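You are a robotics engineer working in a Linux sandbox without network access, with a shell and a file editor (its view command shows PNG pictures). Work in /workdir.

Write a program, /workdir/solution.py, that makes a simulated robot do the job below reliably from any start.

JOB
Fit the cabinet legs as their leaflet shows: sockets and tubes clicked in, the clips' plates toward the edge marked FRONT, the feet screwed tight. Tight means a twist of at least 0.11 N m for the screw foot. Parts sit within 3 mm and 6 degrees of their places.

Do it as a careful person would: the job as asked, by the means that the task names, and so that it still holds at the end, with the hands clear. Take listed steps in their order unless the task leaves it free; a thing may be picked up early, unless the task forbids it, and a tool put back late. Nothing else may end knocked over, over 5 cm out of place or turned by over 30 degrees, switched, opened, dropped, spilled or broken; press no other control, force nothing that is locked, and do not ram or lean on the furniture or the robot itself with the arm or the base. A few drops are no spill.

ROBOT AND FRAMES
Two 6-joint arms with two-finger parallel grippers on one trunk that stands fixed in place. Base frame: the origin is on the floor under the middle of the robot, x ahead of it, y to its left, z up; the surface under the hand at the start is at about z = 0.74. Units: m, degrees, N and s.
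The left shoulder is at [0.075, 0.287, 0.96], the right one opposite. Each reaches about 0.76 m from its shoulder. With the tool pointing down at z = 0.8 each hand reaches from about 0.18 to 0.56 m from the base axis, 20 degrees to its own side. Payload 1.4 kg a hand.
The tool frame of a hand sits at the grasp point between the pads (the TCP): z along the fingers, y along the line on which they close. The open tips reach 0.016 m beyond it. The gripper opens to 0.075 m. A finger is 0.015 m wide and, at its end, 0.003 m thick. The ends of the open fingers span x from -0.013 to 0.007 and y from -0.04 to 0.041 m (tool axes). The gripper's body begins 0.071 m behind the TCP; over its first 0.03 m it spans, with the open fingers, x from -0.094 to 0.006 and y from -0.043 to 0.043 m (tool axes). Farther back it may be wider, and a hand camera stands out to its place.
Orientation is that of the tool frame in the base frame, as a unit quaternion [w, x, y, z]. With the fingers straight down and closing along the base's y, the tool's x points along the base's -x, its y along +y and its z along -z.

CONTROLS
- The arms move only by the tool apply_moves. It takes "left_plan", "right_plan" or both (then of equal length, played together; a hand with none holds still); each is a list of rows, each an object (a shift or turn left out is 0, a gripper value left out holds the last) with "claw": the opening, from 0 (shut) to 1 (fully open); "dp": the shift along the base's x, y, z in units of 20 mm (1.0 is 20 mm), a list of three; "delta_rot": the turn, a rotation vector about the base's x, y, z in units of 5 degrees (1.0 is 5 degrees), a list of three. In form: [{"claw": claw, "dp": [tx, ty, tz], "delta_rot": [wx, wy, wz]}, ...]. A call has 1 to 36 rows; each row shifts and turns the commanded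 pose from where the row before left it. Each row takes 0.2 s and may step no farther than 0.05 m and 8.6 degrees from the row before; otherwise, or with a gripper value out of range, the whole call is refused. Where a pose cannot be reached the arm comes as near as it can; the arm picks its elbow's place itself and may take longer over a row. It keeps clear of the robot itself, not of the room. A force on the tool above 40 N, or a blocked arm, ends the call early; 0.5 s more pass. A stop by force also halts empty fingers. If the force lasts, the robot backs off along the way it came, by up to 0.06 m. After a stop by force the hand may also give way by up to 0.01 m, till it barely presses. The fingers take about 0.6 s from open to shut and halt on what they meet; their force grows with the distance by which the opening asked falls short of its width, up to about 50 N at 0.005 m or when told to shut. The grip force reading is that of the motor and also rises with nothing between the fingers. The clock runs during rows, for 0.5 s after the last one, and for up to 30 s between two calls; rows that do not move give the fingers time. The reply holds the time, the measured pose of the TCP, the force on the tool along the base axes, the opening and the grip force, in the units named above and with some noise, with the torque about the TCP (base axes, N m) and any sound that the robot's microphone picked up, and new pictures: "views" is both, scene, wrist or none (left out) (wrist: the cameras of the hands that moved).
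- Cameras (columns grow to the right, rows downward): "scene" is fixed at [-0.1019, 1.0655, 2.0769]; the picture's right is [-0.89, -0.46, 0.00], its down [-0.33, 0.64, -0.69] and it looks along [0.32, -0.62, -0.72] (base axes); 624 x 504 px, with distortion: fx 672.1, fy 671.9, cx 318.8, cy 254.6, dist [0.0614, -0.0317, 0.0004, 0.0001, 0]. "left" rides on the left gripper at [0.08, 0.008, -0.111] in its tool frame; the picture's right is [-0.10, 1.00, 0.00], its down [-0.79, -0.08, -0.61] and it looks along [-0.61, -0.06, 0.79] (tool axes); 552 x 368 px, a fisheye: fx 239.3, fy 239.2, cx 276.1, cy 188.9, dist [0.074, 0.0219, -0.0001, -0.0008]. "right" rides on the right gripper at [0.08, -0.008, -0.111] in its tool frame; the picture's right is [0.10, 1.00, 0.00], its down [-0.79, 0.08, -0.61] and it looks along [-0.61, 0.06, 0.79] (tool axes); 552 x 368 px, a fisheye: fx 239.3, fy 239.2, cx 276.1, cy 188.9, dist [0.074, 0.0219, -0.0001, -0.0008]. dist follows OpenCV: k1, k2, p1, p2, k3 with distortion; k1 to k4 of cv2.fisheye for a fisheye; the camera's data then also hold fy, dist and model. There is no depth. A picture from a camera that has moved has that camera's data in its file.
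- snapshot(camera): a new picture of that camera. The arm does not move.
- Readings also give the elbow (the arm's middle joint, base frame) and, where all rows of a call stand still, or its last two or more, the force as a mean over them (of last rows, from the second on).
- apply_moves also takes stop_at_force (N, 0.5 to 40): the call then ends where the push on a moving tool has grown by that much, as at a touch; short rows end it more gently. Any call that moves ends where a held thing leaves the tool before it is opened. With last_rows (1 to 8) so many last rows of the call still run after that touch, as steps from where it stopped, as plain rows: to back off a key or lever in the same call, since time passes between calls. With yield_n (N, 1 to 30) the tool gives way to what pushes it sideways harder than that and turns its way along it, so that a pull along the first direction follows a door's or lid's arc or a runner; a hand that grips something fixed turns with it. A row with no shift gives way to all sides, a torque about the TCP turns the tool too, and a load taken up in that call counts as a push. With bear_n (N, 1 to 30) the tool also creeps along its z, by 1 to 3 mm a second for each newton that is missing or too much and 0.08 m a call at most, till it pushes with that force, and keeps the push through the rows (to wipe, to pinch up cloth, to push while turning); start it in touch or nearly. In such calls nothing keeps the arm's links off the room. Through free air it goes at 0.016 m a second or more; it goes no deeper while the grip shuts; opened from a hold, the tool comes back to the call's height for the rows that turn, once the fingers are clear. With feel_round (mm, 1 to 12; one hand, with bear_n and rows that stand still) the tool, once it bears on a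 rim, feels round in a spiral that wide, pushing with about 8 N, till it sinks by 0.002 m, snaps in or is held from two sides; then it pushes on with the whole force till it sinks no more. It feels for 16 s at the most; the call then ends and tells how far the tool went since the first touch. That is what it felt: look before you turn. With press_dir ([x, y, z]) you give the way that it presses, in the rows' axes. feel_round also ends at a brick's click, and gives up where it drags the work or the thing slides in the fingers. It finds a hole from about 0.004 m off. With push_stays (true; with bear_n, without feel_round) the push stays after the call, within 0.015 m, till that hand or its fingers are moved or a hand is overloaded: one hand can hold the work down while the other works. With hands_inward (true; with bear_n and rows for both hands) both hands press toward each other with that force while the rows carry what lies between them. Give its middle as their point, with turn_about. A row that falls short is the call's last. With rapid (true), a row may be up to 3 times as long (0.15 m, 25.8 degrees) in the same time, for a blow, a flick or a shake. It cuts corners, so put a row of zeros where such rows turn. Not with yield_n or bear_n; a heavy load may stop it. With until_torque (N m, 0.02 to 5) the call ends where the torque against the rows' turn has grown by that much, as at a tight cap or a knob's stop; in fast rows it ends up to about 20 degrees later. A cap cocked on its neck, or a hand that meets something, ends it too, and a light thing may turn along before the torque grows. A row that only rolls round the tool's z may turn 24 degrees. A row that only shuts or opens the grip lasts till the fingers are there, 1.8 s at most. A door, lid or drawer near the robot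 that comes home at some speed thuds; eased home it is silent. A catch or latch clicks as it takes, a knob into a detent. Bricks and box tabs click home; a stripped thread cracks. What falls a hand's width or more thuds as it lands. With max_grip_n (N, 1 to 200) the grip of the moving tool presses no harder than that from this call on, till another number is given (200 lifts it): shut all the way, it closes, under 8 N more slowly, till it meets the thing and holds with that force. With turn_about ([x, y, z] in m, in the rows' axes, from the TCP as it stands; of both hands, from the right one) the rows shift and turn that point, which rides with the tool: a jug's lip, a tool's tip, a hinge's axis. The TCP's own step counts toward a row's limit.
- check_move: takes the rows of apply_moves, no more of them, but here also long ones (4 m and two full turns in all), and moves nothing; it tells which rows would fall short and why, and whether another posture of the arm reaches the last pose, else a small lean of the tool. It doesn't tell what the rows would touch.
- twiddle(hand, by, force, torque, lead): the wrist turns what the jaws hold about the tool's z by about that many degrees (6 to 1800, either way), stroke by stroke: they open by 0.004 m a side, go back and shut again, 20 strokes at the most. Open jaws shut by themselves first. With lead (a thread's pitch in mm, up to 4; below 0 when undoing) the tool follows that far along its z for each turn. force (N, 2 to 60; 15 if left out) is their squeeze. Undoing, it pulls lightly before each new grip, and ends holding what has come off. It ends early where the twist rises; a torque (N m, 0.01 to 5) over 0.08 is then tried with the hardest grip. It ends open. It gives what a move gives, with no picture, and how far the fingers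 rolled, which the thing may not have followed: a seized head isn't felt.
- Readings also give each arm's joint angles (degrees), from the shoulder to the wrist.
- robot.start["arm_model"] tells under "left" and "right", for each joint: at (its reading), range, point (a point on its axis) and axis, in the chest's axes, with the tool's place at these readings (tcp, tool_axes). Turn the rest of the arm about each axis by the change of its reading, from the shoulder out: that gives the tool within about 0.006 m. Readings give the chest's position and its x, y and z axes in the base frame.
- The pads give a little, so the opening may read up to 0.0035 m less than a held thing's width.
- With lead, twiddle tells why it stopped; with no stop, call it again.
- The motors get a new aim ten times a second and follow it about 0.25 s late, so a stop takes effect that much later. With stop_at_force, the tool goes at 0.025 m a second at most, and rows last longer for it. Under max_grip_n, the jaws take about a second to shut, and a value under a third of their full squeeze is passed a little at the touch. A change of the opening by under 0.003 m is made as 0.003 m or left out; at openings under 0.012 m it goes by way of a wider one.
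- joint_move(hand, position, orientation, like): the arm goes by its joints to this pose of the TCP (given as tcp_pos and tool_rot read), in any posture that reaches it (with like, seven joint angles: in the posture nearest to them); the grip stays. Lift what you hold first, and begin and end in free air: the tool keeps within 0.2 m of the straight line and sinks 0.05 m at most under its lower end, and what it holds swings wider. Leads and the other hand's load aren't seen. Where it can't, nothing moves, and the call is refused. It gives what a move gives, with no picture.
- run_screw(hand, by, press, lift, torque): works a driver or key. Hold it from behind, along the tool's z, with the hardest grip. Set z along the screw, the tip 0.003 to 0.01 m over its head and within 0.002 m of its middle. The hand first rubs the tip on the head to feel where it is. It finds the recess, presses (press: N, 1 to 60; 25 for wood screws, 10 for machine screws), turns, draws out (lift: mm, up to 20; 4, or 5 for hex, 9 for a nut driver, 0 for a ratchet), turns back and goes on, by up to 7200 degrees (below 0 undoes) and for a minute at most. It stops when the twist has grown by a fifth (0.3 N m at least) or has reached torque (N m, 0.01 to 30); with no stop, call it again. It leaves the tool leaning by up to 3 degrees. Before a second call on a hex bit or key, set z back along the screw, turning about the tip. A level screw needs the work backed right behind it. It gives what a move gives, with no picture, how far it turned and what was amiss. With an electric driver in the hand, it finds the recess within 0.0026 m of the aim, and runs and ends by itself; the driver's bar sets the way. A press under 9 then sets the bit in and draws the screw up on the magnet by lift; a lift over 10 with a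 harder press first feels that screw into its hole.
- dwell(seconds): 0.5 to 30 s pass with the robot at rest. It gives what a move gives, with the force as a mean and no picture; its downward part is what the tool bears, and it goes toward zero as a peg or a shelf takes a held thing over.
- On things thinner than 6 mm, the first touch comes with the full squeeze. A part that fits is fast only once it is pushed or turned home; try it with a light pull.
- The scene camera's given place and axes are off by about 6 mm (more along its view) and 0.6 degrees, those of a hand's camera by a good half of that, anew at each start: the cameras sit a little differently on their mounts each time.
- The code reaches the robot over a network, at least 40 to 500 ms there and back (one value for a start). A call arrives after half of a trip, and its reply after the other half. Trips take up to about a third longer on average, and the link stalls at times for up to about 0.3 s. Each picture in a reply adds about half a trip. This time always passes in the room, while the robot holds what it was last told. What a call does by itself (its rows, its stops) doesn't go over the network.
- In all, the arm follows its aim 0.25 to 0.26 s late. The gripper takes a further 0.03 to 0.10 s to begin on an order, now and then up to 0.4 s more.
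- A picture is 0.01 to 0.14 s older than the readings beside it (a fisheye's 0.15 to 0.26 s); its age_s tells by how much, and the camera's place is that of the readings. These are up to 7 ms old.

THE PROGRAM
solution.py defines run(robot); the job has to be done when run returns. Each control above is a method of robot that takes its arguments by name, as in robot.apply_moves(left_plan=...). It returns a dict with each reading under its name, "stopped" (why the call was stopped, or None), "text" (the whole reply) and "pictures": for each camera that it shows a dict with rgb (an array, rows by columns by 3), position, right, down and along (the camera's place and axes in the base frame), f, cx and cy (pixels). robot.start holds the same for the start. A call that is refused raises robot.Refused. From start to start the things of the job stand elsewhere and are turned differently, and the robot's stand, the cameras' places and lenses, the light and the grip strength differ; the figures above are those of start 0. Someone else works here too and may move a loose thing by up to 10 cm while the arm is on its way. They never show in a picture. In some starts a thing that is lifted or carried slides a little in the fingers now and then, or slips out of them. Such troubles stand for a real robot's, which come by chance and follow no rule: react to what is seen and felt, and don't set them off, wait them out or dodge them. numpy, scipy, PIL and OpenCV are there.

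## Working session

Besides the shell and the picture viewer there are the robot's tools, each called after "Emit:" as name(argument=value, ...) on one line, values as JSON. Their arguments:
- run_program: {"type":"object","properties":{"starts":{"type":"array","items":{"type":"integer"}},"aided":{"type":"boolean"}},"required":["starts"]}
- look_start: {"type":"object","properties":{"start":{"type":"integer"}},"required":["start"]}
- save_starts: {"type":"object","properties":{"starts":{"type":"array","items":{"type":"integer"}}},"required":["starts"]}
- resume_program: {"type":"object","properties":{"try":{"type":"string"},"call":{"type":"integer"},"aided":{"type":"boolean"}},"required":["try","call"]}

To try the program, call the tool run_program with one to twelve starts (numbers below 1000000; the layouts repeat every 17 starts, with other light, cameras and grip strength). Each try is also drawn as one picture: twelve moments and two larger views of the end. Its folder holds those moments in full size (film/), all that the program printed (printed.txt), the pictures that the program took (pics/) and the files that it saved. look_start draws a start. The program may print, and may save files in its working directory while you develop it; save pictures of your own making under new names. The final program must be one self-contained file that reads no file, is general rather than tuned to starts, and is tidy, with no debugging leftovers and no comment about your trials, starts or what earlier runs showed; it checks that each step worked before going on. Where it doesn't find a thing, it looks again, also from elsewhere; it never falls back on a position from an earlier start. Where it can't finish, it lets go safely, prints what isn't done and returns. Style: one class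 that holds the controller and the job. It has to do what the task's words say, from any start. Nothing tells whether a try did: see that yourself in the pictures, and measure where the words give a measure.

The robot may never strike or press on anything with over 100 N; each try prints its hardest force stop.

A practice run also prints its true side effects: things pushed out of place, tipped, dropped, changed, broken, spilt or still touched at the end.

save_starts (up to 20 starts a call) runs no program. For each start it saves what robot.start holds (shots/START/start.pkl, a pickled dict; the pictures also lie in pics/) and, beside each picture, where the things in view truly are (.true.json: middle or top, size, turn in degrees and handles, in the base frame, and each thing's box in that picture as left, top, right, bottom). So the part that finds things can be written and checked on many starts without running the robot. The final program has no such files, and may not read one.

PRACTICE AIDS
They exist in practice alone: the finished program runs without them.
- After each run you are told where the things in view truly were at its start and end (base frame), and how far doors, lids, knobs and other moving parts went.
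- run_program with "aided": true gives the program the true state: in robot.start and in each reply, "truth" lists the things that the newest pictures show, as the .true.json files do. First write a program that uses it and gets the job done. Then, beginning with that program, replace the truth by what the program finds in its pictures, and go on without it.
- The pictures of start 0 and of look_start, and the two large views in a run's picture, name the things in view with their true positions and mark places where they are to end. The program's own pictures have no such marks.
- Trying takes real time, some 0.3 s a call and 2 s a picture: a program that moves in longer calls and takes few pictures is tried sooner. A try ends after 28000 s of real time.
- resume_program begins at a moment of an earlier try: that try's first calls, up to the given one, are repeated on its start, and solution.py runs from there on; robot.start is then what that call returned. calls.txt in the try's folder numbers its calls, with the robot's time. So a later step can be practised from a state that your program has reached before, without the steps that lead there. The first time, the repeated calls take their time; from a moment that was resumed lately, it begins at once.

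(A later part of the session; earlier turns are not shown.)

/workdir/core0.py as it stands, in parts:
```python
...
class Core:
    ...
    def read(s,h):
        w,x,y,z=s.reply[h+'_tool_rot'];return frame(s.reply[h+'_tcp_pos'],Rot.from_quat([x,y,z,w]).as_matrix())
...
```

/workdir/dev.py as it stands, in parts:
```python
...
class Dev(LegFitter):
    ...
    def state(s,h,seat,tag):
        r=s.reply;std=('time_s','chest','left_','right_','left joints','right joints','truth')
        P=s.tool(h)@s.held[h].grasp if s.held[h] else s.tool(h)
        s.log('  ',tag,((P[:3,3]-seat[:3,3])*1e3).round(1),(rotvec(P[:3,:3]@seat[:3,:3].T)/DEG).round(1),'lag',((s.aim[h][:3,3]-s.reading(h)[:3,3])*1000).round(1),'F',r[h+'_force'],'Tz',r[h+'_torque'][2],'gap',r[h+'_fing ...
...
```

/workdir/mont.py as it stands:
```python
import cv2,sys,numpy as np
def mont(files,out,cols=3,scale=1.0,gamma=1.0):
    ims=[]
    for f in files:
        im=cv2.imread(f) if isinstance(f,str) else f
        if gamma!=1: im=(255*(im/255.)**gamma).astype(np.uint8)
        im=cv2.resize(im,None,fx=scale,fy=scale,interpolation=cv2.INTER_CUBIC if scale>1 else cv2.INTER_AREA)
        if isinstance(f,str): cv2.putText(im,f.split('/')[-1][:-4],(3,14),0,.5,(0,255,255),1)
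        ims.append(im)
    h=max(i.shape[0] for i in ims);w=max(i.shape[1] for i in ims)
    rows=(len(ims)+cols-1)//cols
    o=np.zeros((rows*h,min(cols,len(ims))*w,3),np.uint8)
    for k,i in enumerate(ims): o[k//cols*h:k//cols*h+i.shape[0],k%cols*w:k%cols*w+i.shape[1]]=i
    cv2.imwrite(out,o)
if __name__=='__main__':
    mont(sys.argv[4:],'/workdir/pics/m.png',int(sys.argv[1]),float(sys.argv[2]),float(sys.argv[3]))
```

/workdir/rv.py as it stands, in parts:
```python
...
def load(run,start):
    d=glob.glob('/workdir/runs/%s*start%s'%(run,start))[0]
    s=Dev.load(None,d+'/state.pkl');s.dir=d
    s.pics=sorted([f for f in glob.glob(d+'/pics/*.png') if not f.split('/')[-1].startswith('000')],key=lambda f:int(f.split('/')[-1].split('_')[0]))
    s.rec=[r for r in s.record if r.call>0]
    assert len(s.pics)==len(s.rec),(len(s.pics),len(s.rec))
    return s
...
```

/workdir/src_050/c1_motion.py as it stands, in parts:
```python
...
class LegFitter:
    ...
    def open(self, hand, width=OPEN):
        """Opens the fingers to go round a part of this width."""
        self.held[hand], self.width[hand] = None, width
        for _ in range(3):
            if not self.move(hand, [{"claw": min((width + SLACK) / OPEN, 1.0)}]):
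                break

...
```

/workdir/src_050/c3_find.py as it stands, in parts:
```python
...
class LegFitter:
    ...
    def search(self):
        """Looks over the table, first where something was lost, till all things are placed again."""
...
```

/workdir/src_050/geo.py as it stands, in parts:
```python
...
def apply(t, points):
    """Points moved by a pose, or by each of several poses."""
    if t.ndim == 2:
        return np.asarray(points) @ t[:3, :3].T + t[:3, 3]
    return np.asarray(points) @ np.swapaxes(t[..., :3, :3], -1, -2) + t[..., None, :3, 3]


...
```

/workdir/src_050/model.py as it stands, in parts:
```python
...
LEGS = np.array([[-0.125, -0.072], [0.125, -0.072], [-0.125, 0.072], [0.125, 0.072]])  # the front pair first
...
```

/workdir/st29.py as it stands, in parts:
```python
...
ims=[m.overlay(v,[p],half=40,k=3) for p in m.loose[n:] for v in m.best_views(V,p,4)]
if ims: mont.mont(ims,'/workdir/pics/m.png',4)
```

Emit:
run_program(starts=[104,105,106,107,108,109,110])

```text
start 104: the program ran to its end; ended at 1910 s after 913 calls; force stops 0; side effects: none; picture: runs/050_start104/film.png
truly, at the start (base frame, m): cabinet floor panel middle [0.329, -0.097, 0.749], turned -97.0 degrees; plinth clip middle [0.24, 0.226, 0.751], turned 179.0 degrees; plinth clip middle [0.224, 0.127, 0.751], turned -93.0 degrees; leg socket middle [0.483, 0.23, 0.759], turned -112.0 degrees; leg tube middle [0.388, 0.132, 0.782], turned -72.0 degrees; screw foot middle [0.203, -0.44, 0.759], turned -152.0 degrees; leg socket middle [0.526, -0.509, 0.759], turned 123.0 degrees; leg tube middle [0.4, 0.235, 0.756], turned 159.0 degrees; screw foot middle [0.371, -0.528, 0.759], turned 133.0 degrees; leg socket middle [0.515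, 0.068, 0.759], turned -87.0 degrees; leg tube middle [0.313, 0.133, 0.782], turned -85.0 degrees; screw foot middle [0.262, -0.4, 0.757], turned 17.0 degrees; leg socket middle [0.48, -0.345, 0.759], turned -74.0 degrees; leg tube middle [0.325, 0.225, 0.782], turned -90.0 degrees; screw foot middle [0.524, -0.25, 0.759], turned -79.0 degrees; thick pine block middle [0.345, -0.38, 0.753], turned -90.0 degrees
truly, at the end (base frame, m): cabinet floor panel middle [0.33, -0.099, 0.749], turned -96.0 degrees; plinth clip middle [0.265, 0.034, 0.797], turned -96.0 degrees; plinth clip middle [0.239, -0.215, 0.798], turned -96.0 degrees; leg socket middle [0.273, 0.033, 0.767], turned 174.0 degrees; leg tube middle [0.273, 0.033, 0.805], turned -3.0 degrees; screw foot middle [0.272, 0.033, 0.846], turned 97.0 degrees; leg socket middle [0.416, 0.017, 0.767], turned -96.0 degrees; leg tube middle [0.247, -0.216, 0.805], turned 126.0 degrees; screw foot middle [0.416, 0.018, 0.847], turned -69.0 degrees; leg socket middle [0.246, -0.216, 0.768], turned -6.0 degrees; leg tube middle [0.389, -0.231, 0.805], turned -64.0 degrees; screw foot middle [0.247, -0.217, 0.847], turned 20.0 degrees; leg socket middle [0.389, -0.231, 0.767], turned -96.0 degrees; leg tube middle [0.416, 0.018, 0.805], turned -66.0 degrees; screw foot middle [0.39, -0.231, 0.847], turned -100.0 degrees; thick pine block middle [0.346, -0.38, 0.753], turned -90.0 degrees
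All four legs are fitted and tight.

start 105: the program ran to its end; ended at 2032 s after 920 calls; force stops 0; side effects: none; picture: runs/050_start105/film.png
truly, at the start (base frame, m): cabinet floor panel middle [0.439, -0.005, 0.749], turned 96.0 degrees; plinth clip middle [0.26, 0.343, 0.751], turned -76.0 degrees; plinth clip middle [0.273, 0.259, 0.751], turned -118.0 degrees; leg socket middle [0.545, 0.33, 0.759], turned -48.0 degrees; leg tube middle [0.447, 0.234, 0.756], turned 138.0 degrees; screw foot middle [0.392, -0.42, 0.759], turned 3.0 degrees; leg socket middle [0.528, -0.339, 0.759], turned -80.0 degrees; leg tube middle [0.432, 0.327, 0.782], turned -75.0 degrees; screw foot middle [0.642, -0.386, 0.759], turned 179.0 degrees; leg socket middle [0.585, 0.233, 0.759], turned -91.0 degrees; leg tube middle [0.376, 0.233, 0.782], turned -73.0 degrees; screw foot middle [0.329, -0.343, 0.76], turned 49.0 degrees; leg socket middle [0.578, -0.254, 0.759], turned -75.0 degrees; leg tube middle [0.369, 0.34, 0.782], turned -87.0 degrees; screw foot middle [0.42, -0.231, 0.766], turned -77.0 degrees; green lever breaker middle [0.375, -0.49, 0.778], turned -93.0 degrees
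truly, at the end (base frame, m): cabinet floor panel middle [0.437, -0.005, 0.749], turned 96.0 degrees; plinth clip middle [0.529, -0.121, 0.797], turned 95.0 degrees; plinth clip middle [0.502, 0.128, 0.797], turned 96.0 degrees; leg socket middle [0.352, 0.111, 0.767], turned -84.0 degrees; leg tube middle [0.352, 0.111, 0.805], turned -107.0 degrees; screw foot middle [0.521, -0.122, 0.846], turned 85.0 degrees; leg socket middle [0.378, -0.137, 0.767], turned 6.0 degrees; leg tube middle [0.378, -0.137, 0.805], turned -82.0 degrees; screw foot middle [0.352, 0.111, 0.847], turned 170.0 degrees; leg socket middle [0.495, 0.127, 0.767], turned -84.0 degrees; leg tube middle [0.495, 0.127, 0.805], turned -51.0 degrees; screw foot middle [0.495, 0.127, 0.847], turned -20.0 degrees; leg socket middle [0.521, -0.122, 0.767], turned 6.0 degrees; leg tube middle [0.521, -0.122, 0.805], turned -155.0 degrees; screw foot middle [0.378, -0.137, 0.846], turned -159.0 degrees; green lever breaker middle [0.375, -0.49, 0.778], turned -93.0 degrees
All four legs are fitted and tight.

start 106: the program ran to its end; ended at 2121 s after 1119 calls; force stops 1, the hardest at 41 N; side effects: none; picture: runs/050_start106/film.png
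truly, at the start (base frame, m): cabinet floor panel middle [0.423, -0.157, 0.749], turned 90.0 degrees; plinth clip middle [0.247, 0.178, 0.751], turned -69.0 degrees; plinth clip middle [0.22, 0.031, 0.751], turned -91.0 degrees; leg socket middle [0.502, 0.191, 0.759], turned -58.0 degrees; leg tube middle [0.393, 0.104, 0.756], turned 151.0 degrees; screw foot middle [0.234, -0.4, 0.759], turned -167.0 degrees; leg socket middle [0.517, -0.491, 0.759], turned -70.0 degrees; leg tube middle [0.389, 0.181, 0.782], turned -96.0 degrees; screw foot middle [0.388, -0.496, 0.757], turned 173.0 degrees; leg socket middle [0.516, 0.079, 0.759], turned 157.0 degrees; leg tube middle [0.325, 0.058, 0.782], turned -106.0 degrees; screw foot middle [0.228, -0.517, 0.759], turned -95.0 degrees; leg socket middle [0.476, -0.388, 0.759], turned -82.0 degrees; leg tube middle [0.316, 0.198, 0.782], turned -98.0 degrees; screw foot middle [0.223, -0.31, 0.759], turned 146.0 degrees; thick pine block middle [0.35, -0.415, 0.753], turned -87.0 degrees
truly, at the end (base frame, m): cabinet floor panel middle [0.424, -0.158, 0.749], turned 90.0 degrees; plinth clip middle [0.502, -0.033, 0.797], turned 90.0 degrees; plinth clip middle [0.503, -0.283, 0.798], turned 90.0 degrees; leg socket middle [0.351, -0.034, 0.767], turned -180.0 degrees; leg tube middle [0.352, -0.283, 0.805], turned 26.0 degrees; screw foot middle [0.495, -0.283, 0.847], turned 72.0 degrees; leg socket middle [0.496, -0.283, 0.767], turned 0.0 degrees; leg tube middle [0.351, -0.033, 0.805], turned -142.0 degrees; screw foot middle [0.352, -0.283, 0.847], turned -56.0 degrees; leg socket middle [0.352, -0.284, 0.767], turned -180.0 degrees; leg tube middle [0.495, -0.033, 0.805], turned -92.0 degrees; screw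 foot middle [0.495, -0.033, 0.846], turned 39.0 degrees; leg socket middle [0.495, -0.033, 0.767], turned -90.0 degrees; leg tube middle [0.495, -0.283, 0.805], turned 127.0 degrees; screw foot middle [0.351, -0.033, 0.846], turned 130.0 degrees; thick pine block middle [0.35, -0.415, 0.753], turned -87.0 degrees
All four legs are fitted and tight.

start 107: the program ran to its end; ended at 1891 s after 977 calls; force stops 0; side effects: none; picture: runs/050_start107/film.png
truly, at the start (base frame, m): cabinet floor panel middle [0.364, -0.15, 0.749], turned -90.0 degrees; plinth clip middle [0.213, 0.158, 0.751], turned -88.0 degrees; plinth clip middle [0.221, 0.079, 0.751], turned -73.0 degrees; leg socket middle [0.585, 0.153, 0.759], turned -133.0 degrees; leg tube middle [0.412, 0.074, 0.756], turned 53.0 degrees; screw foot middle [0.305, -0.55, 0.759], turned -92.0 degrees; leg socket middle [0.507, -0.532, 0.759], turned -51.0 degrees; leg tube middle [0.399, 0.183, 0.756], turned -113.0 degrees; screw foot middle [0.234, -0.477, 0.759], turned 97.0 degrees; leg socket middle [0.488, 0.067, 0.759], turned -87.0 degrees; leg tube middle [0.321, 0.096, 0.756], turned -131.0 degrees; screw foot middle [0.243, -0.362, 0.759], turned -5.0 degrees; leg socket middle [0.563, -0.437, 0.759], turned 89.0 degrees; leg tube middle [0.328, 0.17, 0.782], turned -91.0 degrees; screw foot middle [0.399, -0.567, 0.759], turned -38.0 degrees; thick pine block middle [0.345, -0.43, 0.753], turned -90.0 degrees
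truly, at the end (base frame, m): cabinet floor panel middle [0.364, -0.149, 0.749], turned -90.0 degrees; plinth clip middle [0.286, -0.024, 0.798], turned -89.0 degrees; plinth clip middle [0.285, -0.274, 0.797], turned -91.0 degrees; leg socket middle [0.437, -0.024, 0.767], turned -90.0 degrees; leg tube middle [0.294, -0.024, 0.805], turned 137.0 degrees; screw foot middle [0.438, -0.025, 0.847], turned -14.0 degrees; leg socket middle [0.292, -0.274, 0.767], turned -90.0 degrees; leg tube middle [0.438, -0.024, 0.805], turned 135.0 degrees; screw foot middle [0.293, -0.274, 0.846], turned 174.0 degrees; leg socket middle [0.436, -0.274, 0.767], turned 0.0 degrees; leg tube middle [0.293, -0.274, 0.805], turned 89.0 degrees; screw foot middle [0.294, -0.024, 0.847], turned 74.0 degrees; leg socket middle [0.293, -0.024, 0.767], turned -90.0 degrees; leg tube middle [0.437, -0.274, 0.805], turned -90.0 degrees; screw foot middle [0.437, -0.274, 0.846], turned 9.0 degrees; thick pine block middle [0.345, -0.43, 0.753], turned -90.0 degrees
All four legs are fitted and tight.

start 108: the program ran to its end; ended at 2467 s after 1024 calls; force stops 0; side effects: none; picture: runs/050_start108/film.png
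truly, at the start (base frame, m): cabinet floor panel middle [0.394, -0.055, 0.749], turned -82.0 degrees; plinth clip middle [0.22, 0.289, 0.751], turned -25.0 degrees; plinth clip middle [0.254, 0.189, 0.751], turned -100.0 degrees; leg socket middle [0.597, 0.26, 0.759], turned -98.0 degrees; leg tube middle [0.399, 0.163, 0.782], turned -88.0 degrees; screw foot middle [0.209, -0.43, 0.759], turned -47.0 degrees; leg socket middle [0.577, -0.428, 0.759], turned 143.0 degrees; leg tube middle [0.411, 0.31, 0.782], turned -78.0 degrees; screw foot middle [0.355, -0.441, 0.757], turned -82.0 degrees; leg socket middle [0.502, 0.202, 0.759], turned -89.0 degrees; leg tube middle [0.396, 0.23, 0.782], turned -104.0 degrees; screw foot middle [0.228, -0.328, 0.759], turned -123.0 degrees; leg socket middle [0.456, -0.285, 0.759], turned 90.0 degrees; leg tube middle [0.307, 0.255, 0.756], turned 168.0 degrees; screw foot middle [0.378, -0.317, 0.766], turned -83.0 degrees; thick pine block middle [0.343, -0.362, 0.753], turned -83.0 degrees
truly, at the end (base frame, m): cabinet floor panel middle [0.396, -0.055, 0.749], turned -82.0 degrees; plinth clip middle [0.302, 0.059, 0.797], turned -82.0 degrees; plinth clip middle [0.334, -0.189, 0.797], turned -83.0 degrees; leg socket middle [0.309, 0.06, 0.767], turned -172.0 degrees; leg tube middle [0.484, -0.169, 0.805], turned 159.0 degrees; screw foot middle [0.451, 0.079, 0.846], turned -70.0 degrees; leg socket middle [0.342, -0.188, 0.767], turned -82.0 degrees; leg tube middle [0.452, 0.079, 0.805], turned -144.0 degrees; screw foot middle [0.309, 0.06, 0.847], turned 138.0 degrees; leg socket middle [0.452, 0.079, 0.767], turned -82.0 degrees; leg tube middle [0.342, -0.188, 0.805], turned -171.0 degrees; screw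 foot middle [0.484, -0.169, 0.846], turned -145.0 degrees; leg socket middle [0.484, -0.169, 0.767], turned 8.0 degrees; leg tube middle [0.309, 0.06, 0.805], turned 135.0 degrees; screw foot middle [0.342, -0.188, 0.847], turned 180.0 degrees; green lever breaker middle [0.325, -0.54, 0.778], turned -93.0 degrees
All four legs are fitted and tight.

start 109: the program ran to its end; ended at 1912 s after 925 calls; force stops 0; side effects: none; picture: runs/050_start109/film.png
truly, at the start (base frame, m): cabinet floor panel middle [0.445, -0.097, 0.749], turned -90.0 degrees; plinth clip middle [0.282, 0.23, 0.751], turned -65.0 degrees; plinth clip middle [0.322, 0.114, 0.751], turned -88.0 degrees; leg socket middle [0.637, 0.222, 0.759], turned -115.0 degrees; leg tube middle [0.467, 0.113, 0.782], turned -72.0 degrees; screw foot middle [0.452, -0.51, 0.759], turned -117.0 degrees; leg socket middle [0.538, -0.445, 0.759], turned -154.0 degrees; leg tube middle [0.432, 0.241, 0.756], turned 32.0 degrees; screw foot middle [0.433, -0.429, 0.757], turned 169.0 degrees; leg socket middle [0.537, 0.137, 0.759], turned -93.0 degrees; leg tube middle [0.413, 0.142, 0.782], turned -84.0 degrees; screw foot middle [0.292, -0.487, 0.759], turned -34.0 degrees; leg socket middle [0.543, -0.324, 0.759], turned -77.0 degrees; leg tube middle [0.372, 0.223, 0.782], turned -95.0 degrees; screw foot middle [0.281, -0.319, 0.759], turned 97.0 degrees; thick pine block middle [0.39, -0.354, 0.753], turned -82.0 degrees
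truly, at the end (base frame, m): cabinet floor panel middle [0.441, -0.097, 0.749], turned -91.0 degrees; plinth clip middle [0.363, 0.029, 0.798], turned -91.0 degrees; plinth clip middle [0.361, -0.22, 0.798], turned -91.0 degrees; leg socket middle [0.515, 0.027, 0.767], turned -91.0 degrees; leg tube middle [0.515, 0.028, 0.805], turned 16.0 degrees; screw foot middle [0.515, 0.028, 0.846], turned -72.0 degrees; leg socket middle [0.371, 0.029, 0.767], turned 179.0 degrees; leg tube middle [0.368, -0.22, 0.805], turned 114.0 degrees; screw foot middle [0.368, -0.22, 0.847], turned -124.0 degrees; leg socket middle [0.368, -0.221, 0.767], turned 179.0 degrees; leg tube middle [0.512, -0.223, 0.805], turned 111.0 degrees; screw foot middle [0.513, -0.222, 0.847], turned -81.0 degrees; leg socket middle [0.512, -0.223, 0.767], turned 179.0 degrees; leg tube middle [0.371, 0.029, 0.805], turned 144.0 degrees; screw foot middle [0.371, 0.029, 0.847], turned 81.0 degrees; green lever breaker middle [0.375, -0.59, 0.778], turned -93.0 degrees
All four legs are fitted and tight.

start 110: the program ran to its end; ended at 1915 s after 866 calls; force stops 0; side effects: none; picture: runs/050_start110/film.png
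truly, at the start (base frame, m): cabinet floor panel middle [0.364, -0.15, 0.749], turned -90.0 degrees; plinth clip middle [0.231, 0.191, 0.751], turned -26.0 degrees; plinth clip middle [0.219, 0.082, 0.751], turned 86.0 degrees; leg socket middle [0.59, 0.181, 0.759], turned -108.0 degrees; leg tube middle [0.4, 0.059, 0.782], turned -54.0 degrees; screw foot middle [0.474, -0.52, 0.759], turned -97.0 degrees; leg socket middle [0.611, -0.453, 0.759], turned 121.0 degrees; leg tube middle [0.407, 0.13, 0.782], turned -82.0 degrees; screw foot middle [0.206, -0.53, 0.759], turned 26.0 degrees; leg socket middle [0.477, 0.112, 0.759], turned -70.0 degrees; leg tube middle [0.29, 0.058, 0.782], turned -84.0 degrees; screw foot middle [0.202, -0.245, 0.759], turned 19.0 degrees; leg socket middle [0.532, -0.36, 0.759], turned -86.0 degrees; leg tube middle [0.31, 0.165, 0.782], turned -65.0 degrees; screw foot middle [0.288, -0.558, 0.759], turned 59.0 degrees; green lever breaker middle [0.325, -0.64, 0.778], turned -93.0 degrees
truly, at the end (base frame, m): cabinet floor panel middle [0.363, -0.151, 0.749], turned -90.0 degrees; plinth clip middle [0.286, -0.025, 0.797], turned -90.0 degrees; plinth clip middle [0.284, -0.274, 0.797], turned -91.0 degrees; leg socket middle [0.293, -0.025, 0.767], turned 180.0 degrees; leg tube middle [0.436, -0.276, 0.805], turned -72.0 degrees; screw foot middle [0.437, -0.025, 0.847], turned -54.0 degrees; leg socket middle [0.436, -0.276, 0.767], turned 90.0 degrees; leg tube middle [0.294, -0.025, 0.805], turned -54.0 degrees; screw foot middle [0.294, -0.025, 0.847], turned -126.0 degrees; leg socket middle [0.292, -0.275, 0.767], turned -90.0 degrees; leg tube middle [0.437, -0.025, 0.805], turned -26.0 degrees; screw foot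 middle [0.292, -0.274, 0.847], turned -56.0 degrees; leg socket middle [0.437, -0.026, 0.767], turned 0.0 degrees; leg tube middle [0.292, -0.274, 0.805], turned -53.0 degrees; screw foot middle [0.436, -0.275, 0.847], turned 42.0 degrees; thick pine block middle [0.345, -0.43, 0.753], turned -90.0 degrees
All four legs are fitted and tight.
```

```bash
cd /workdir; ls runs/050_start106; cat runs/050_start106/printed.txt; grep -v "s apply_moves$\|s snapshot$" runs/050_start106/calls.txt | head; cat > st32.py <<'E'
from rv import *
import re
rows=[]
for d in sorted(glob.glob('runs/04[89]_*')):
    st=d.split('start')[1]
    if st=='93': continue
    s=Dev.load(None,d+'/state.pkl');rec=[r for r in s.record if r.call>0]
    L=open(d+'/dbg.txt').read().splitlines();out=[]
    turns=[(int(l.split()[0][1:]),l) for l in L if 'TURN' in l]
    legs=[(int(l.split()[0][1:]),int(l.split()[4])) for l in L if ' INSPECT foot' in l]
    end={t['name']+str(i):t for i,t in enumerate(rec[-1].truth)}
    for leg in range(4):
        calls=[c for c,k in legs if k==leg][-3:];p=apply(s.panel,[*LEGS[leg],0])
        def rel(r):
            near=lambda n:min((t for t in r.truth if n in t['name']),key=lambda t:np.hypot(t['centre'][0]-p[0],t['centre'][1]-p[1]),default=None)
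            f,t=near('foot'),near('tube')
            if f is None or t is None or max(np.hypot(x['centre'][0]-p[0],x['centre'][1]-p[1]) for x in (f,t))>.05: return None
            return f['yaw']-t['yaw']
        y=[rel([r for r in rec if r.call<=c][-1]) for c in calls];last=[x for x in map(rel,rec) if x is not None][-1]
        w=lambda a:int((a+180)%360-180)
        l=[l for c,l in turns if c<=calls[-1]][-1];m=re.search(r'free (\S+) (\S+)',l)
        out.append('%d/%d/%.2f'%(w(y[2]-y[1]),w(last-y[2]),float(m[2])-float(m[1])))
    print(st,'  '.join(out))
E
echo "per foot: turn in last stroke / turn after it (deg, true; negative = tighter) / torque over free (N m)"; python3 st32.py
```

```text
calls.txt
film
film.png
pics
printed.txt
solution.py
All four legs are fitted and tight.
948 1768.5 s dwell
per foot: turn in last stroke / turn after it (deg, true; negative = tighter) / torque over free (N m)
90 0/0/0.61  0/0/0.48  0/0/0.61  0/1/0.48
91 0/0/0.54  0/0/0.61  0/0/0.73  0/0/0.51
92 0/0/0.67  0/0/0.57  0/0/0.55  0/1/0.65
94 0/0/0.61  0/0/0.64  0/0/0.61  0/0/0.65
95 0/0/0.79  0/0/0.77  0/0/0.65  0/0/0.55
96 0/0/0.69  -13/0/0.55  0/0/0.61  0/0/0.47
100 0/0/0.58  0/0/0.72  0/0/0.68  0/-1/0.56
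101 0/0/0.52  0/0/0.78  0/0/0.78  0/0/0.77
102 0/0/0.79  0/0/0.76  -4/0/0.46  0/0/0.71
103 0/0/0.61  0/0/0.55  0/0/0.82  0/-1/0.71
97 0/0/0.60  0/0/0.45  0/0/0.49  0/0/0.45
98 0/0/0.58  0/0/0.55  0/0/0.38  0/0/0.70
99 0/0/0.54  0/0/0.64  0/0/0.71  0/0/0.52
```

View /workdir/runs/050_start106/film.png

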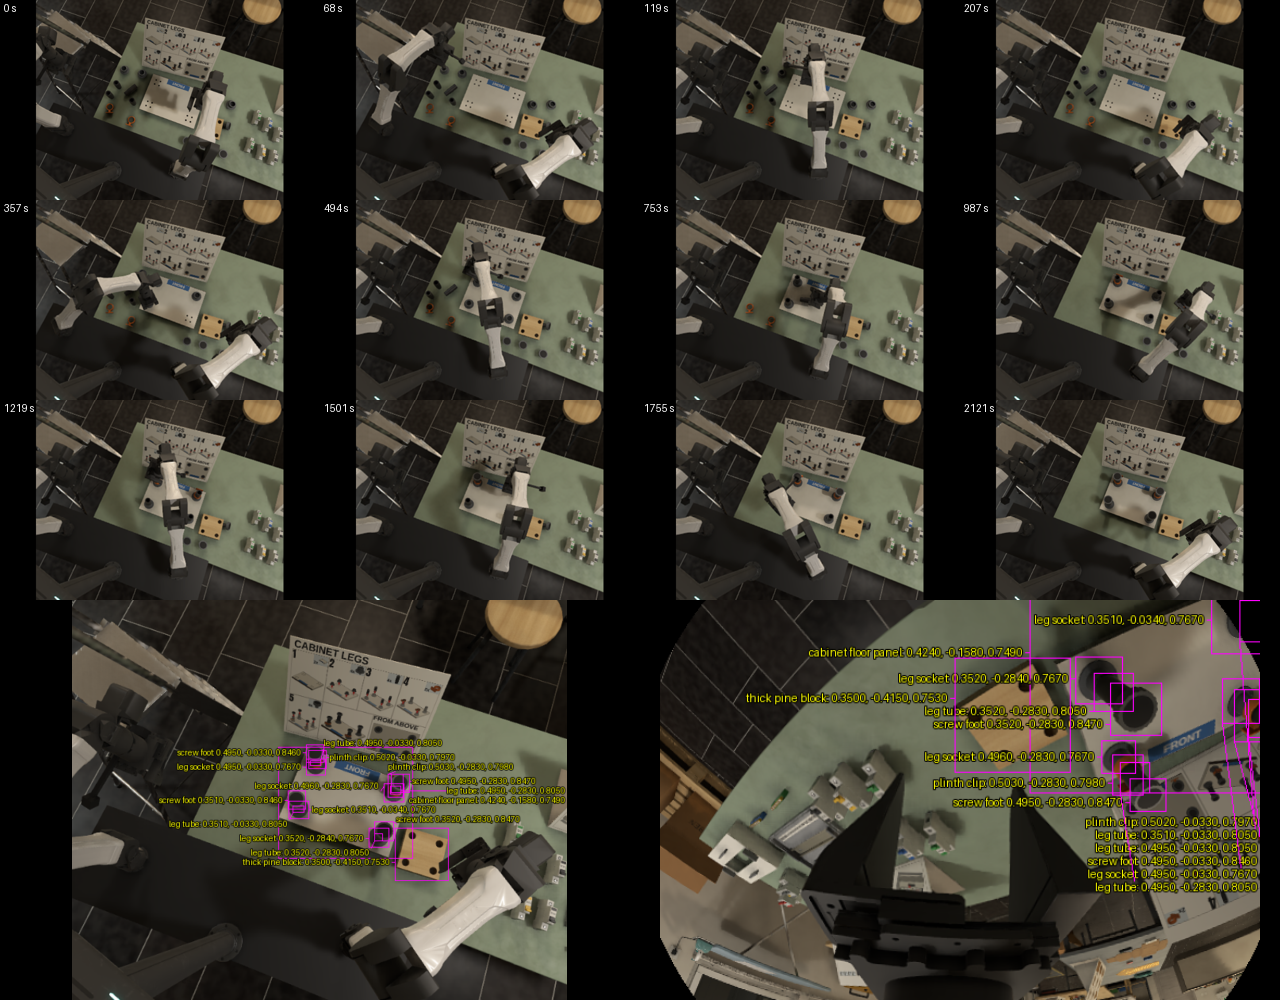

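Emit:
run_program(starts=[111,112,113,114,115,116,117])

```text
start 111: the program ran to its end; ended at 2187 s after 1061 calls; force stops 0; side effects: none; picture: runs/051_start111/film.png
truly, at the start (base frame, m): cabinet floor panel middle [0.473, -0.165, 0.749], turned -94.0 degrees; plinth clip middle [0.336, 0.201, 0.751], turned -78.0 degrees; plinth clip middle [0.322, 0.075, 0.751], turned -144.0 degrees; leg socket middle [0.625, 0.167, 0.759], turned 164.0 degrees; leg tube middle [0.526, 0.089, 0.782], turned -83.0 degrees; screw foot middle [0.429, -0.559, 0.759], turned -146.0 degrees; leg socket middle [0.668, -0.471, 0.759], turned -167.0 degrees; leg tube middle [0.502, 0.19, 0.782], turned -120.0 degrees; screw foot middle [0.338, -0.539, 0.759], turned 95.0 degrees; leg socket middle [0.637, 0.08, 0.759], turned -168.0 degrees; leg tube middle [0.426, 0.078, 0.782], turned -93.0 degrees; screw foot middle [0.292, -0.311, 0.759], turned 42.0 degrees; leg socket middle [0.57, -0.486, 0.759], turned 110.0 degrees; leg tube middle [0.44, 0.18, 0.782], turned -104.0 degrees; screw foot middle [0.311, -0.4, 0.759], turned 28.0 degrees; thick pine block middle [0.445, -0.43, 0.753], turned -90.0 degrees
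truly, at the end (base frame, m): cabinet floor panel middle [0.473, -0.166, 0.749], turned -94.0 degrees; plinth clip middle [0.404, -0.035, 0.797], turned -94.0 degrees; plinth clip middle [0.386, -0.284, 0.798], turned -95.0 degrees; leg socket middle [0.536, -0.296, 0.767], turned 86.0 degrees; leg tube middle [0.393, -0.285, 0.805], turned -71.0 degrees; screw foot middle [0.556, -0.047, 0.847], turned -103.0 degrees; leg socket middle [0.412, -0.036, 0.767], turned 176.0 degrees; leg tube middle [0.537, -0.296, 0.805], turned -57.0 degrees; screw foot middle [0.412, -0.035, 0.847], turned 108.0 degrees; leg socket middle [0.393, -0.285, 0.767], turned -94.0 degrees; leg tube middle [0.556, -0.047, 0.805], turned -155.0 degrees; screw foot middle [0.394, -0.285, 0.847], turned -49.0 degrees; leg socket middle [0.556, -0.047, 0.767], turned 176.0 degrees; leg tube middle [0.412, -0.035, 0.805], turned -105.0 degrees; screw foot middle [0.537, -0.297, 0.847], turned 72.0 degrees; thick pine block middle [0.445, -0.43, 0.753], turned -90.0 degrees
All four legs are fitted and tight.

start 112: the program ran to its end; ended at 1823 s after 944 calls; force stops 0; side effects: none; picture: runs/051_start112/film.png
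truly, at the start (base frame, m): cabinet floor panel middle [0.414, -0.2, 0.749], turned -90.0 degrees; plinth clip middle [0.278, 0.147, 0.751], turned -68.0 degrees; plinth clip middle [0.29, 0.017, 0.751], turned -81.0 degrees; leg socket middle [0.54, 0.121, 0.759], turned -76.0 degrees; leg tube middle [0.456, 0.012, 0.782], turned -60.0 degrees; screw foot middle [0.616, -0.476, 0.759], turned 6.0 degrees; leg socket middle [0.532, -0.585, 0.759], turned -74.0 degrees; leg tube middle [0.437, 0.108, 0.782], turned -122.0 degrees; screw foot middle [0.441, -0.62, 0.759], turned -89.0 degrees; leg socket middle [0.556, 0.025, 0.759], turned -16.0 degrees; leg tube middle [0.362, 0.019, 0.782], turned -92.0 degrees; screw foot middle [0.279, -0.492, 0.759], turned 66.0 degrees; leg socket middle [0.516, -0.464, 0.759], turned -161.0 degrees; leg tube middle [0.375, 0.107, 0.782], turned -96.0 degrees; screw foot middle [0.247, -0.312, 0.759], turned -96.0 degrees; thick pine block middle [0.395, -0.48, 0.753], turned -90.0 degrees
truly, at the end (base frame, m): cabinet floor panel middle [0.414, -0.201, 0.749], turned -91.0 degrees; plinth clip middle [0.334, -0.326, 0.798], turned -90.0 degrees; plinth clip middle [0.337, -0.075, 0.797], turned -91.0 degrees; leg socket middle [0.344, -0.076, 0.767], turned -1.0 degrees; leg tube middle [0.485, -0.328, 0.805], turned -34.0 degrees; screw foot middle [0.345, -0.076, 0.847], turned 108.0 degrees; leg socket middle [0.488, -0.077, 0.767], turned -1.0 degrees; leg tube middle [0.341, -0.326, 0.805], turned 159.0 degrees; screw foot middle [0.341, -0.326, 0.847], turned -41.0 degrees; leg socket middle [0.341, -0.326, 0.767], turned -1.0 degrees; leg tube middle [0.488, -0.077, 0.805], turned -66.0 degrees; screw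 foot middle [0.488, -0.077, 0.846], turned 167.0 degrees; leg socket middle [0.485, -0.327, 0.767], turned 89.0 degrees; leg tube middle [0.345, -0.076, 0.805], turned -50.0 degrees; screw foot middle [0.485, -0.328, 0.847], turned -144.0 degrees; thick pine block middle [0.395, -0.48, 0.753], turned -90.0 degrees
All four legs are fitted and tight.

start 113: the program ran to its end; ended at 1927 s after 995 calls; force stops 0; side effects: none; picture: runs/051_start113/film.png
truly, at the start (base frame, m): cabinet floor panel middle [0.425, -0.06, 0.749], turned 90.0 degrees; plinth clip middle [0.339, 0.258, 0.751], turned -74.0 degrees; plinth clip middle [0.317, 0.19, 0.751], turned -96.0 degrees; leg socket middle [0.693, 0.268, 0.759], turned -139.0 degrees; leg tube middle [0.52, 0.144, 0.782], turned -95.0 degrees; screw foot middle [0.397, -0.362, 0.766], turned -97.0 degrees; leg socket middle [0.612, -0.403, 0.759], turned -25.0 degrees; leg tube middle [0.495, 0.278, 0.756], turned 103.0 degrees; screw foot middle [0.342, -0.468, 0.759], turned -96.0 degrees; leg socket middle [0.57, 0.231, 0.759], turned -77.0 degrees; leg tube middle [0.42, 0.203, 0.756], turned -122.0 degrees; screw foot middle [0.467, -0.481, 0.759], turned -85.0 degrees; leg socket middle [0.57, -0.311, 0.759], turned -87.0 degrees; leg tube middle [0.431, 0.314, 0.782], turned -100.0 degrees; screw foot middle [0.321, -0.32, 0.759], turned 133.0 degrees; thick pine block middle [0.442, -0.328, 0.753], turned -97.0 degrees
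truly, at the end (base frame, m): cabinet floor panel middle [0.421, -0.059, 0.749], turned 89.0 degrees; plinth clip middle [0.501, 0.064, 0.797], turned 89.0 degrees; plinth clip middle [0.496, -0.185, 0.797], turned 89.0 degrees; leg socket middle [0.345, -0.183, 0.767], turned 89.0 degrees; leg tube middle [0.494, 0.064, 0.805], turned -83.0 degrees; screw foot middle [0.35, 0.067, 0.846], turned -70.0 degrees; leg socket middle [0.35, 0.067, 0.767], turned 89.0 degrees; leg tube middle [0.345, -0.183, 0.805], turned 119.0 degrees; screw foot middle [0.489, -0.185, 0.847], turned -85.0 degrees; leg socket middle [0.494, 0.064, 0.767], turned -1.0 degrees; leg tube middle [0.35, 0.067, 0.805], turned 124.0 degrees; screw foot middle [0.494, 0.064, 0.846], turned 1.0 degrees; leg socket middle [0.489, -0.186, 0.767], turned 179.0 degrees; leg tube middle [0.489, -0.185, 0.805], turned -88.0 degrees; screw foot middle [0.345, -0.182, 0.847], turned -32.0 degrees; green lever breaker middle [0.425, -0.54, 0.778], turned -93.0 degrees
All four legs are fitted and tight.

start 114: the program ran to its end; ended at 2132 s after 998 calls; force stops 0; side effects: none; picture: runs/051_start114/film.png
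truly, at the start (base frame, m): cabinet floor panel middle [0.361, -0.033, 0.749], turned -90.0 degrees; plinth clip middle [0.225, 0.293, 0.751], turned 52.0 degrees; plinth clip middle [0.253, 0.212, 0.751], turned -103.0 degrees; leg socket middle [0.489, 0.293, 0.759], turned -107.0 degrees; leg tube middle [0.419, 0.178, 0.782], turned -107.0 degrees; screw foot middle [0.449, -0.447, 0.759], turned 8.0 degrees; leg socket middle [0.524, -0.357, 0.759], turned -90.0 degrees; leg tube middle [0.402, 0.248, 0.782], turned -107.0 degrees; screw foot middle [0.33, -0.455, 0.759], turned -131.0 degrees; leg socket middle [0.531, 0.108, 0.759], turned -84.0 degrees; leg tube middle [0.324, 0.19, 0.782], turned -73.0 degrees; screw foot middle [0.2, -0.283, 0.759], turned 12.0 degrees; leg socket middle [0.529, -0.161, 0.759], turned -179.0 degrees; leg tube middle [0.327, 0.305, 0.782], turned -85.0 degrees; screw foot middle [0.27, -0.305, 0.757], turned 155.0 degrees; thick pine block middle [0.349, -0.335, 0.753], turned -93.0 degrees
truly, at the end (base frame, m): cabinet floor panel middle [0.363, -0.033, 0.749], turned -90.0 degrees; plinth clip middle [0.285, -0.158, 0.798], turned -90.0 degrees; plinth clip middle [0.284, 0.092, 0.797], turned -89.0 degrees; leg socket middle [0.435, 0.092, 0.767], turned -180.0 degrees; leg tube middle [0.291, 0.092, 0.805], turned -31.0 degrees; screw foot middle [0.436, -0.158, 0.846], turned 53.0 degrees; leg socket middle [0.436, -0.158, 0.767], turned 0.0 degrees; leg tube middle [0.436, 0.092, 0.805], turned -46.0 degrees; screw foot middle [0.436, 0.092, 0.847], turned -131.0 degrees; leg socket middle [0.291, 0.092, 0.767], turned -180.0 degrees; leg tube middle [0.436, -0.158, 0.805], turned -28.0 degrees; screw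 foot middle [0.291, 0.092, 0.847], turned -138.0 degrees; leg socket middle [0.293, -0.158, 0.767], turned -90.0 degrees; leg tube middle [0.293, -0.158, 0.805], turned -99.0 degrees; screw foot middle [0.293, -0.158, 0.847], turned -24.0 degrees; green lever breaker middle [0.325, -0.54, 0.778], turned -93.0 degrees
All four legs are fitted and tight.

start 115: the program ran to its end; ended at 1779 s after 875 calls; force stops 0; side effects: none; picture: runs/051_start115/film.png
truly, at the start (base frame, m): cabinet floor panel middle [0.384, 0.011, 0.749], turned -91.0 degrees; plinth clip middle [0.297, 0.349, 0.751], turned -66.0 degrees; plinth clip middle [0.27, 0.27, 0.751], turned -84.0 degrees; leg socket middle [0.58, 0.336, 0.759], turned -99.0 degrees; leg tube middle [0.564, 0.128, 0.782], turned -57.0 degrees; screw foot middle [0.27, -0.328, 0.759], turned 169.0 degrees; leg socket middle [0.625, -0.418, 0.759], turned 155.0 degrees; leg tube middle [0.457, 0.239, 0.782], turned -72.0 degrees; screw foot middle [0.653, -0.299, 0.759], turned 108.0 degrees; leg socket middle [0.551, 0.235, 0.759], turned -91.0 degrees; leg tube middle [0.37, 0.263, 0.782], turned -55.0 degrees; screw foot middle [0.353, -0.426, 0.759], turned 122.0 degrees; leg socket middle [0.536, -0.217, 0.759], turned -74.0 degrees; leg tube middle [0.421, 0.335, 0.782], turned -70.0 degrees; screw foot middle [0.528, -0.295, 0.759], turned -98.0 degrees; green lever breaker middle [0.375, -0.49, 0.778], turned -93.0 degrees
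truly, at the end (base frame, m): cabinet floor panel middle [0.384, 0.012, 0.749], turned -91.0 degrees; plinth clip middle [0.304, -0.112, 0.797], turned -91.0 degrees; plinth clip middle [0.308, 0.138, 0.797], turned -91.0 degrees; leg socket middle [0.311, -0.112, 0.767], turned -1.0 degrees; leg tube middle [0.316, 0.138, 0.805], turned -116.0 degrees; screw foot middle [0.455, -0.115, 0.846], turned -160.0 degrees; leg socket middle [0.315, 0.138, 0.767], turned -91.0 degrees; leg tube middle [0.455, -0.115, 0.805], turned -36.0 degrees; screw foot middle [0.316, 0.138, 0.847], turned 82.0 degrees; leg socket middle [0.459, 0.135, 0.767], turned -91.0 degrees; leg tube middle [0.311, -0.112, 0.805], turned -19.0 degrees; screw foot middle [0.459, 0.135, 0.846], turned 108.0 degrees; leg socket middle [0.455, -0.115, 0.767], turned -91.0 degrees; leg tube middle [0.459, 0.135, 0.805], turned -10.0 degrees; screw foot middle [0.311, -0.112, 0.846], turned -171.0 degrees; green lever breaker middle [0.375, -0.49, 0.778], turned -93.0 degrees
All four legs are fitted and tight.

start 116: the program ran to its end; ended at 1724 s after 831 calls; force stops 0; side effects: none; picture: runs/051_start116/film.png
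truly, at the start (base frame, m): cabinet floor panel middle [0.392, -0.113, 0.749], turned -92.0 degrees; plinth clip middle [0.251, 0.202, 0.751], turned 95.0 degrees; plinth clip middle [0.312, 0.112, 0.751], turned -78.0 degrees; leg socket middle [0.607, 0.243, 0.759], turned -96.0 degrees; leg tube middle [0.469, 0.159, 0.782], turned -121.0 degrees; screw foot middle [0.26, -0.503, 0.759], turned -55.0 degrees; leg socket middle [0.651, -0.334, 0.759], turned -76.0 degrees; leg tube middle [0.454, 0.245, 0.782], turned -81.0 degrees; screw foot middle [0.447, -0.427, 0.766], turned -92.0 degrees; leg socket middle [0.55, 0.115, 0.759], turned -68.0 degrees; leg tube middle [0.457, 0.098, 0.782], turned -81.0 degrees; screw foot middle [0.276, -0.414, 0.759], turned 137.0 degrees; leg socket middle [0.555, -0.353, 0.759], turned -51.0 degrees; leg tube middle [0.372, 0.222, 0.756], turned -32.0 degrees; screw foot middle [0.655, -0.415, 0.759], turned 172.0 degrees; thick pine block middle [0.409, -0.385, 0.753], turned -92.0 degrees
truly, at the end (base frame, m): cabinet floor panel middle [0.391, -0.114, 0.749], turned -92.0 degrees; plinth clip middle [0.309, -0.237, 0.797], turned -92.0 degrees; plinth clip middle [0.317, 0.013, 0.797], turned -92.0 degrees; leg socket middle [0.469, 0.008, 0.767], turned 178.0 degrees; leg tube middle [0.469, 0.008, 0.805], turned 164.0 degrees; screw foot middle [0.461, -0.242, 0.847], turned -101.0 degrees; leg socket middle [0.316, -0.237, 0.767], turned -2.0 degrees; leg tube middle [0.324, 0.013, 0.805], turned -22.0 degrees; screw foot middle [0.324, 0.013, 0.847], turned -93.0 degrees; leg socket middle [0.325, 0.013, 0.767], turned -92.0 degrees; leg tube middle [0.46, -0.242, 0.805], turned 128.0 degrees; screw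 foot middle [0.469, 0.008, 0.846], turned 136.0 degrees; leg socket middle [0.46, -0.242, 0.767], turned -92.0 degrees; leg tube middle [0.316, -0.237, 0.805], turned 102.0 degrees; screw foot middle [0.316, -0.237, 0.847], turned -98.0 degrees; green lever breaker middle [0.375, -0.59, 0.778], turned -93.0 degrees
All four legs are fitted and tight.

start 117: the program ran to its end; ended at 1802 s after 871 calls; force stops 0; side effects: none; picture: runs/051_start117/film.png
truly, at the start (base frame, m): cabinet floor panel middle [0.351, -0.059, 0.749], turned -87.0 degrees; plinth clip middle [0.243, 0.295, 0.751], turned 47.0 degrees; plinth clip middle [0.217, 0.197, 0.751], turned -94.0 degrees; leg socket middle [0.578, 0.278, 0.759], turned -96.0 degrees; leg tube middle [0.396, 0.172, 0.756], turned -35.0 degrees; screw foot middle [0.59, -0.317, 0.759], turned -96.0 degrees; leg socket middle [0.6, -0.447, 0.759], turned 108.0 degrees; leg tube middle [0.389, 0.3, 0.782], turned -93.0 degrees; screw foot middle [0.31, -0.461, 0.759], turned -171.0 degrees; leg socket middle [0.491, 0.186, 0.759], turned -94.0 degrees; leg tube middle [0.388, 0.245, 0.782], turned -81.0 degrees; screw foot middle [0.219, -0.29, 0.759], turned 131.0 degrees; leg socket middle [0.483, -0.301, 0.759], turned -80.0 degrees; leg tube middle [0.317, 0.224, 0.756], turned 87.0 degrees; screw foot middle [0.495, -0.427, 0.759], turned 20.0 degrees; thick pine block middle [0.345, -0.33, 0.753], turned -90.0 degrees
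truly, at the end (base frame, m): cabinet floor panel middle [0.352, -0.06, 0.749], turned -87.0 degrees; plinth clip middle [0.279, -0.188, 0.797], turned -87.0 degrees; plinth clip middle [0.268, 0.061, 0.797], turned -87.0 degrees; leg socket middle [0.419, 0.069, 0.767], turned -177.0 degrees; leg tube middle [0.287, -0.188, 0.805], turned 107.0 degrees; screw foot middle [0.275, 0.061, 0.847], turned -109.0 degrees; leg socket middle [0.287, -0.188, 0.767], turned -87.0 degrees; leg tube middle [0.431, -0.181, 0.805], turned -178.0 degrees; screw foot middle [0.419, 0.069, 0.847], turned -95.0 degrees; leg socket middle [0.275, 0.062, 0.767], turned 93.0 degrees; leg tube middle [0.419, 0.069, 0.805], turned -18.0 degrees; screw foot middle [0.287, -0.188, 0.847], turned 13.0 degrees; leg socket middle [0.431, -0.181, 0.767], turned 3.0 degrees; leg tube middle [0.275, 0.061, 0.805], turned 145.0 degrees; screw foot middle [0.431, -0.181, 0.847], turned 82.0 degrees; green lever breaker middle [0.325, -0.54, 0.778], turned -93.0 degrees
All four legs are fitted and tight.
```

```bash
cd /workdir; md5sum solution.py; ls runs/051_start111/film | tail -4; python3 - <<'E'
import glob,cv2,numpy as np,mont
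ims=[]
for d in sorted(glob.glob('runs/05[01]_*')):
    im=cv2.imread(d+'/film.png')[600:,640:];im=(255*(im/255.)**.75).astype(np.uint8)
    sc=cv2.imread(sorted(glob.glob(d+'/film/*'))[-1]);sc=(255*(sc/255.)**.7).astype(np.uint8)
    h,w=sc.shape[:2];sc=cv2.resize(sc[int(h*.18):int(h*.82),int(w*.15):int(w*.85)],(390,290))
    cv2.putText(sc,d.split('start')[1],(3,18),0,.6,(0,255,255),2);ims.append(sc)
mont.mont(ims,'pics/m.png',4)
E
```

```text
0ba8737c8f3a7ffa800ad46c684b6dcf  solution.py
08_1223s.png
09_1505s.png
10_1853s.png
11_2187s.png
```

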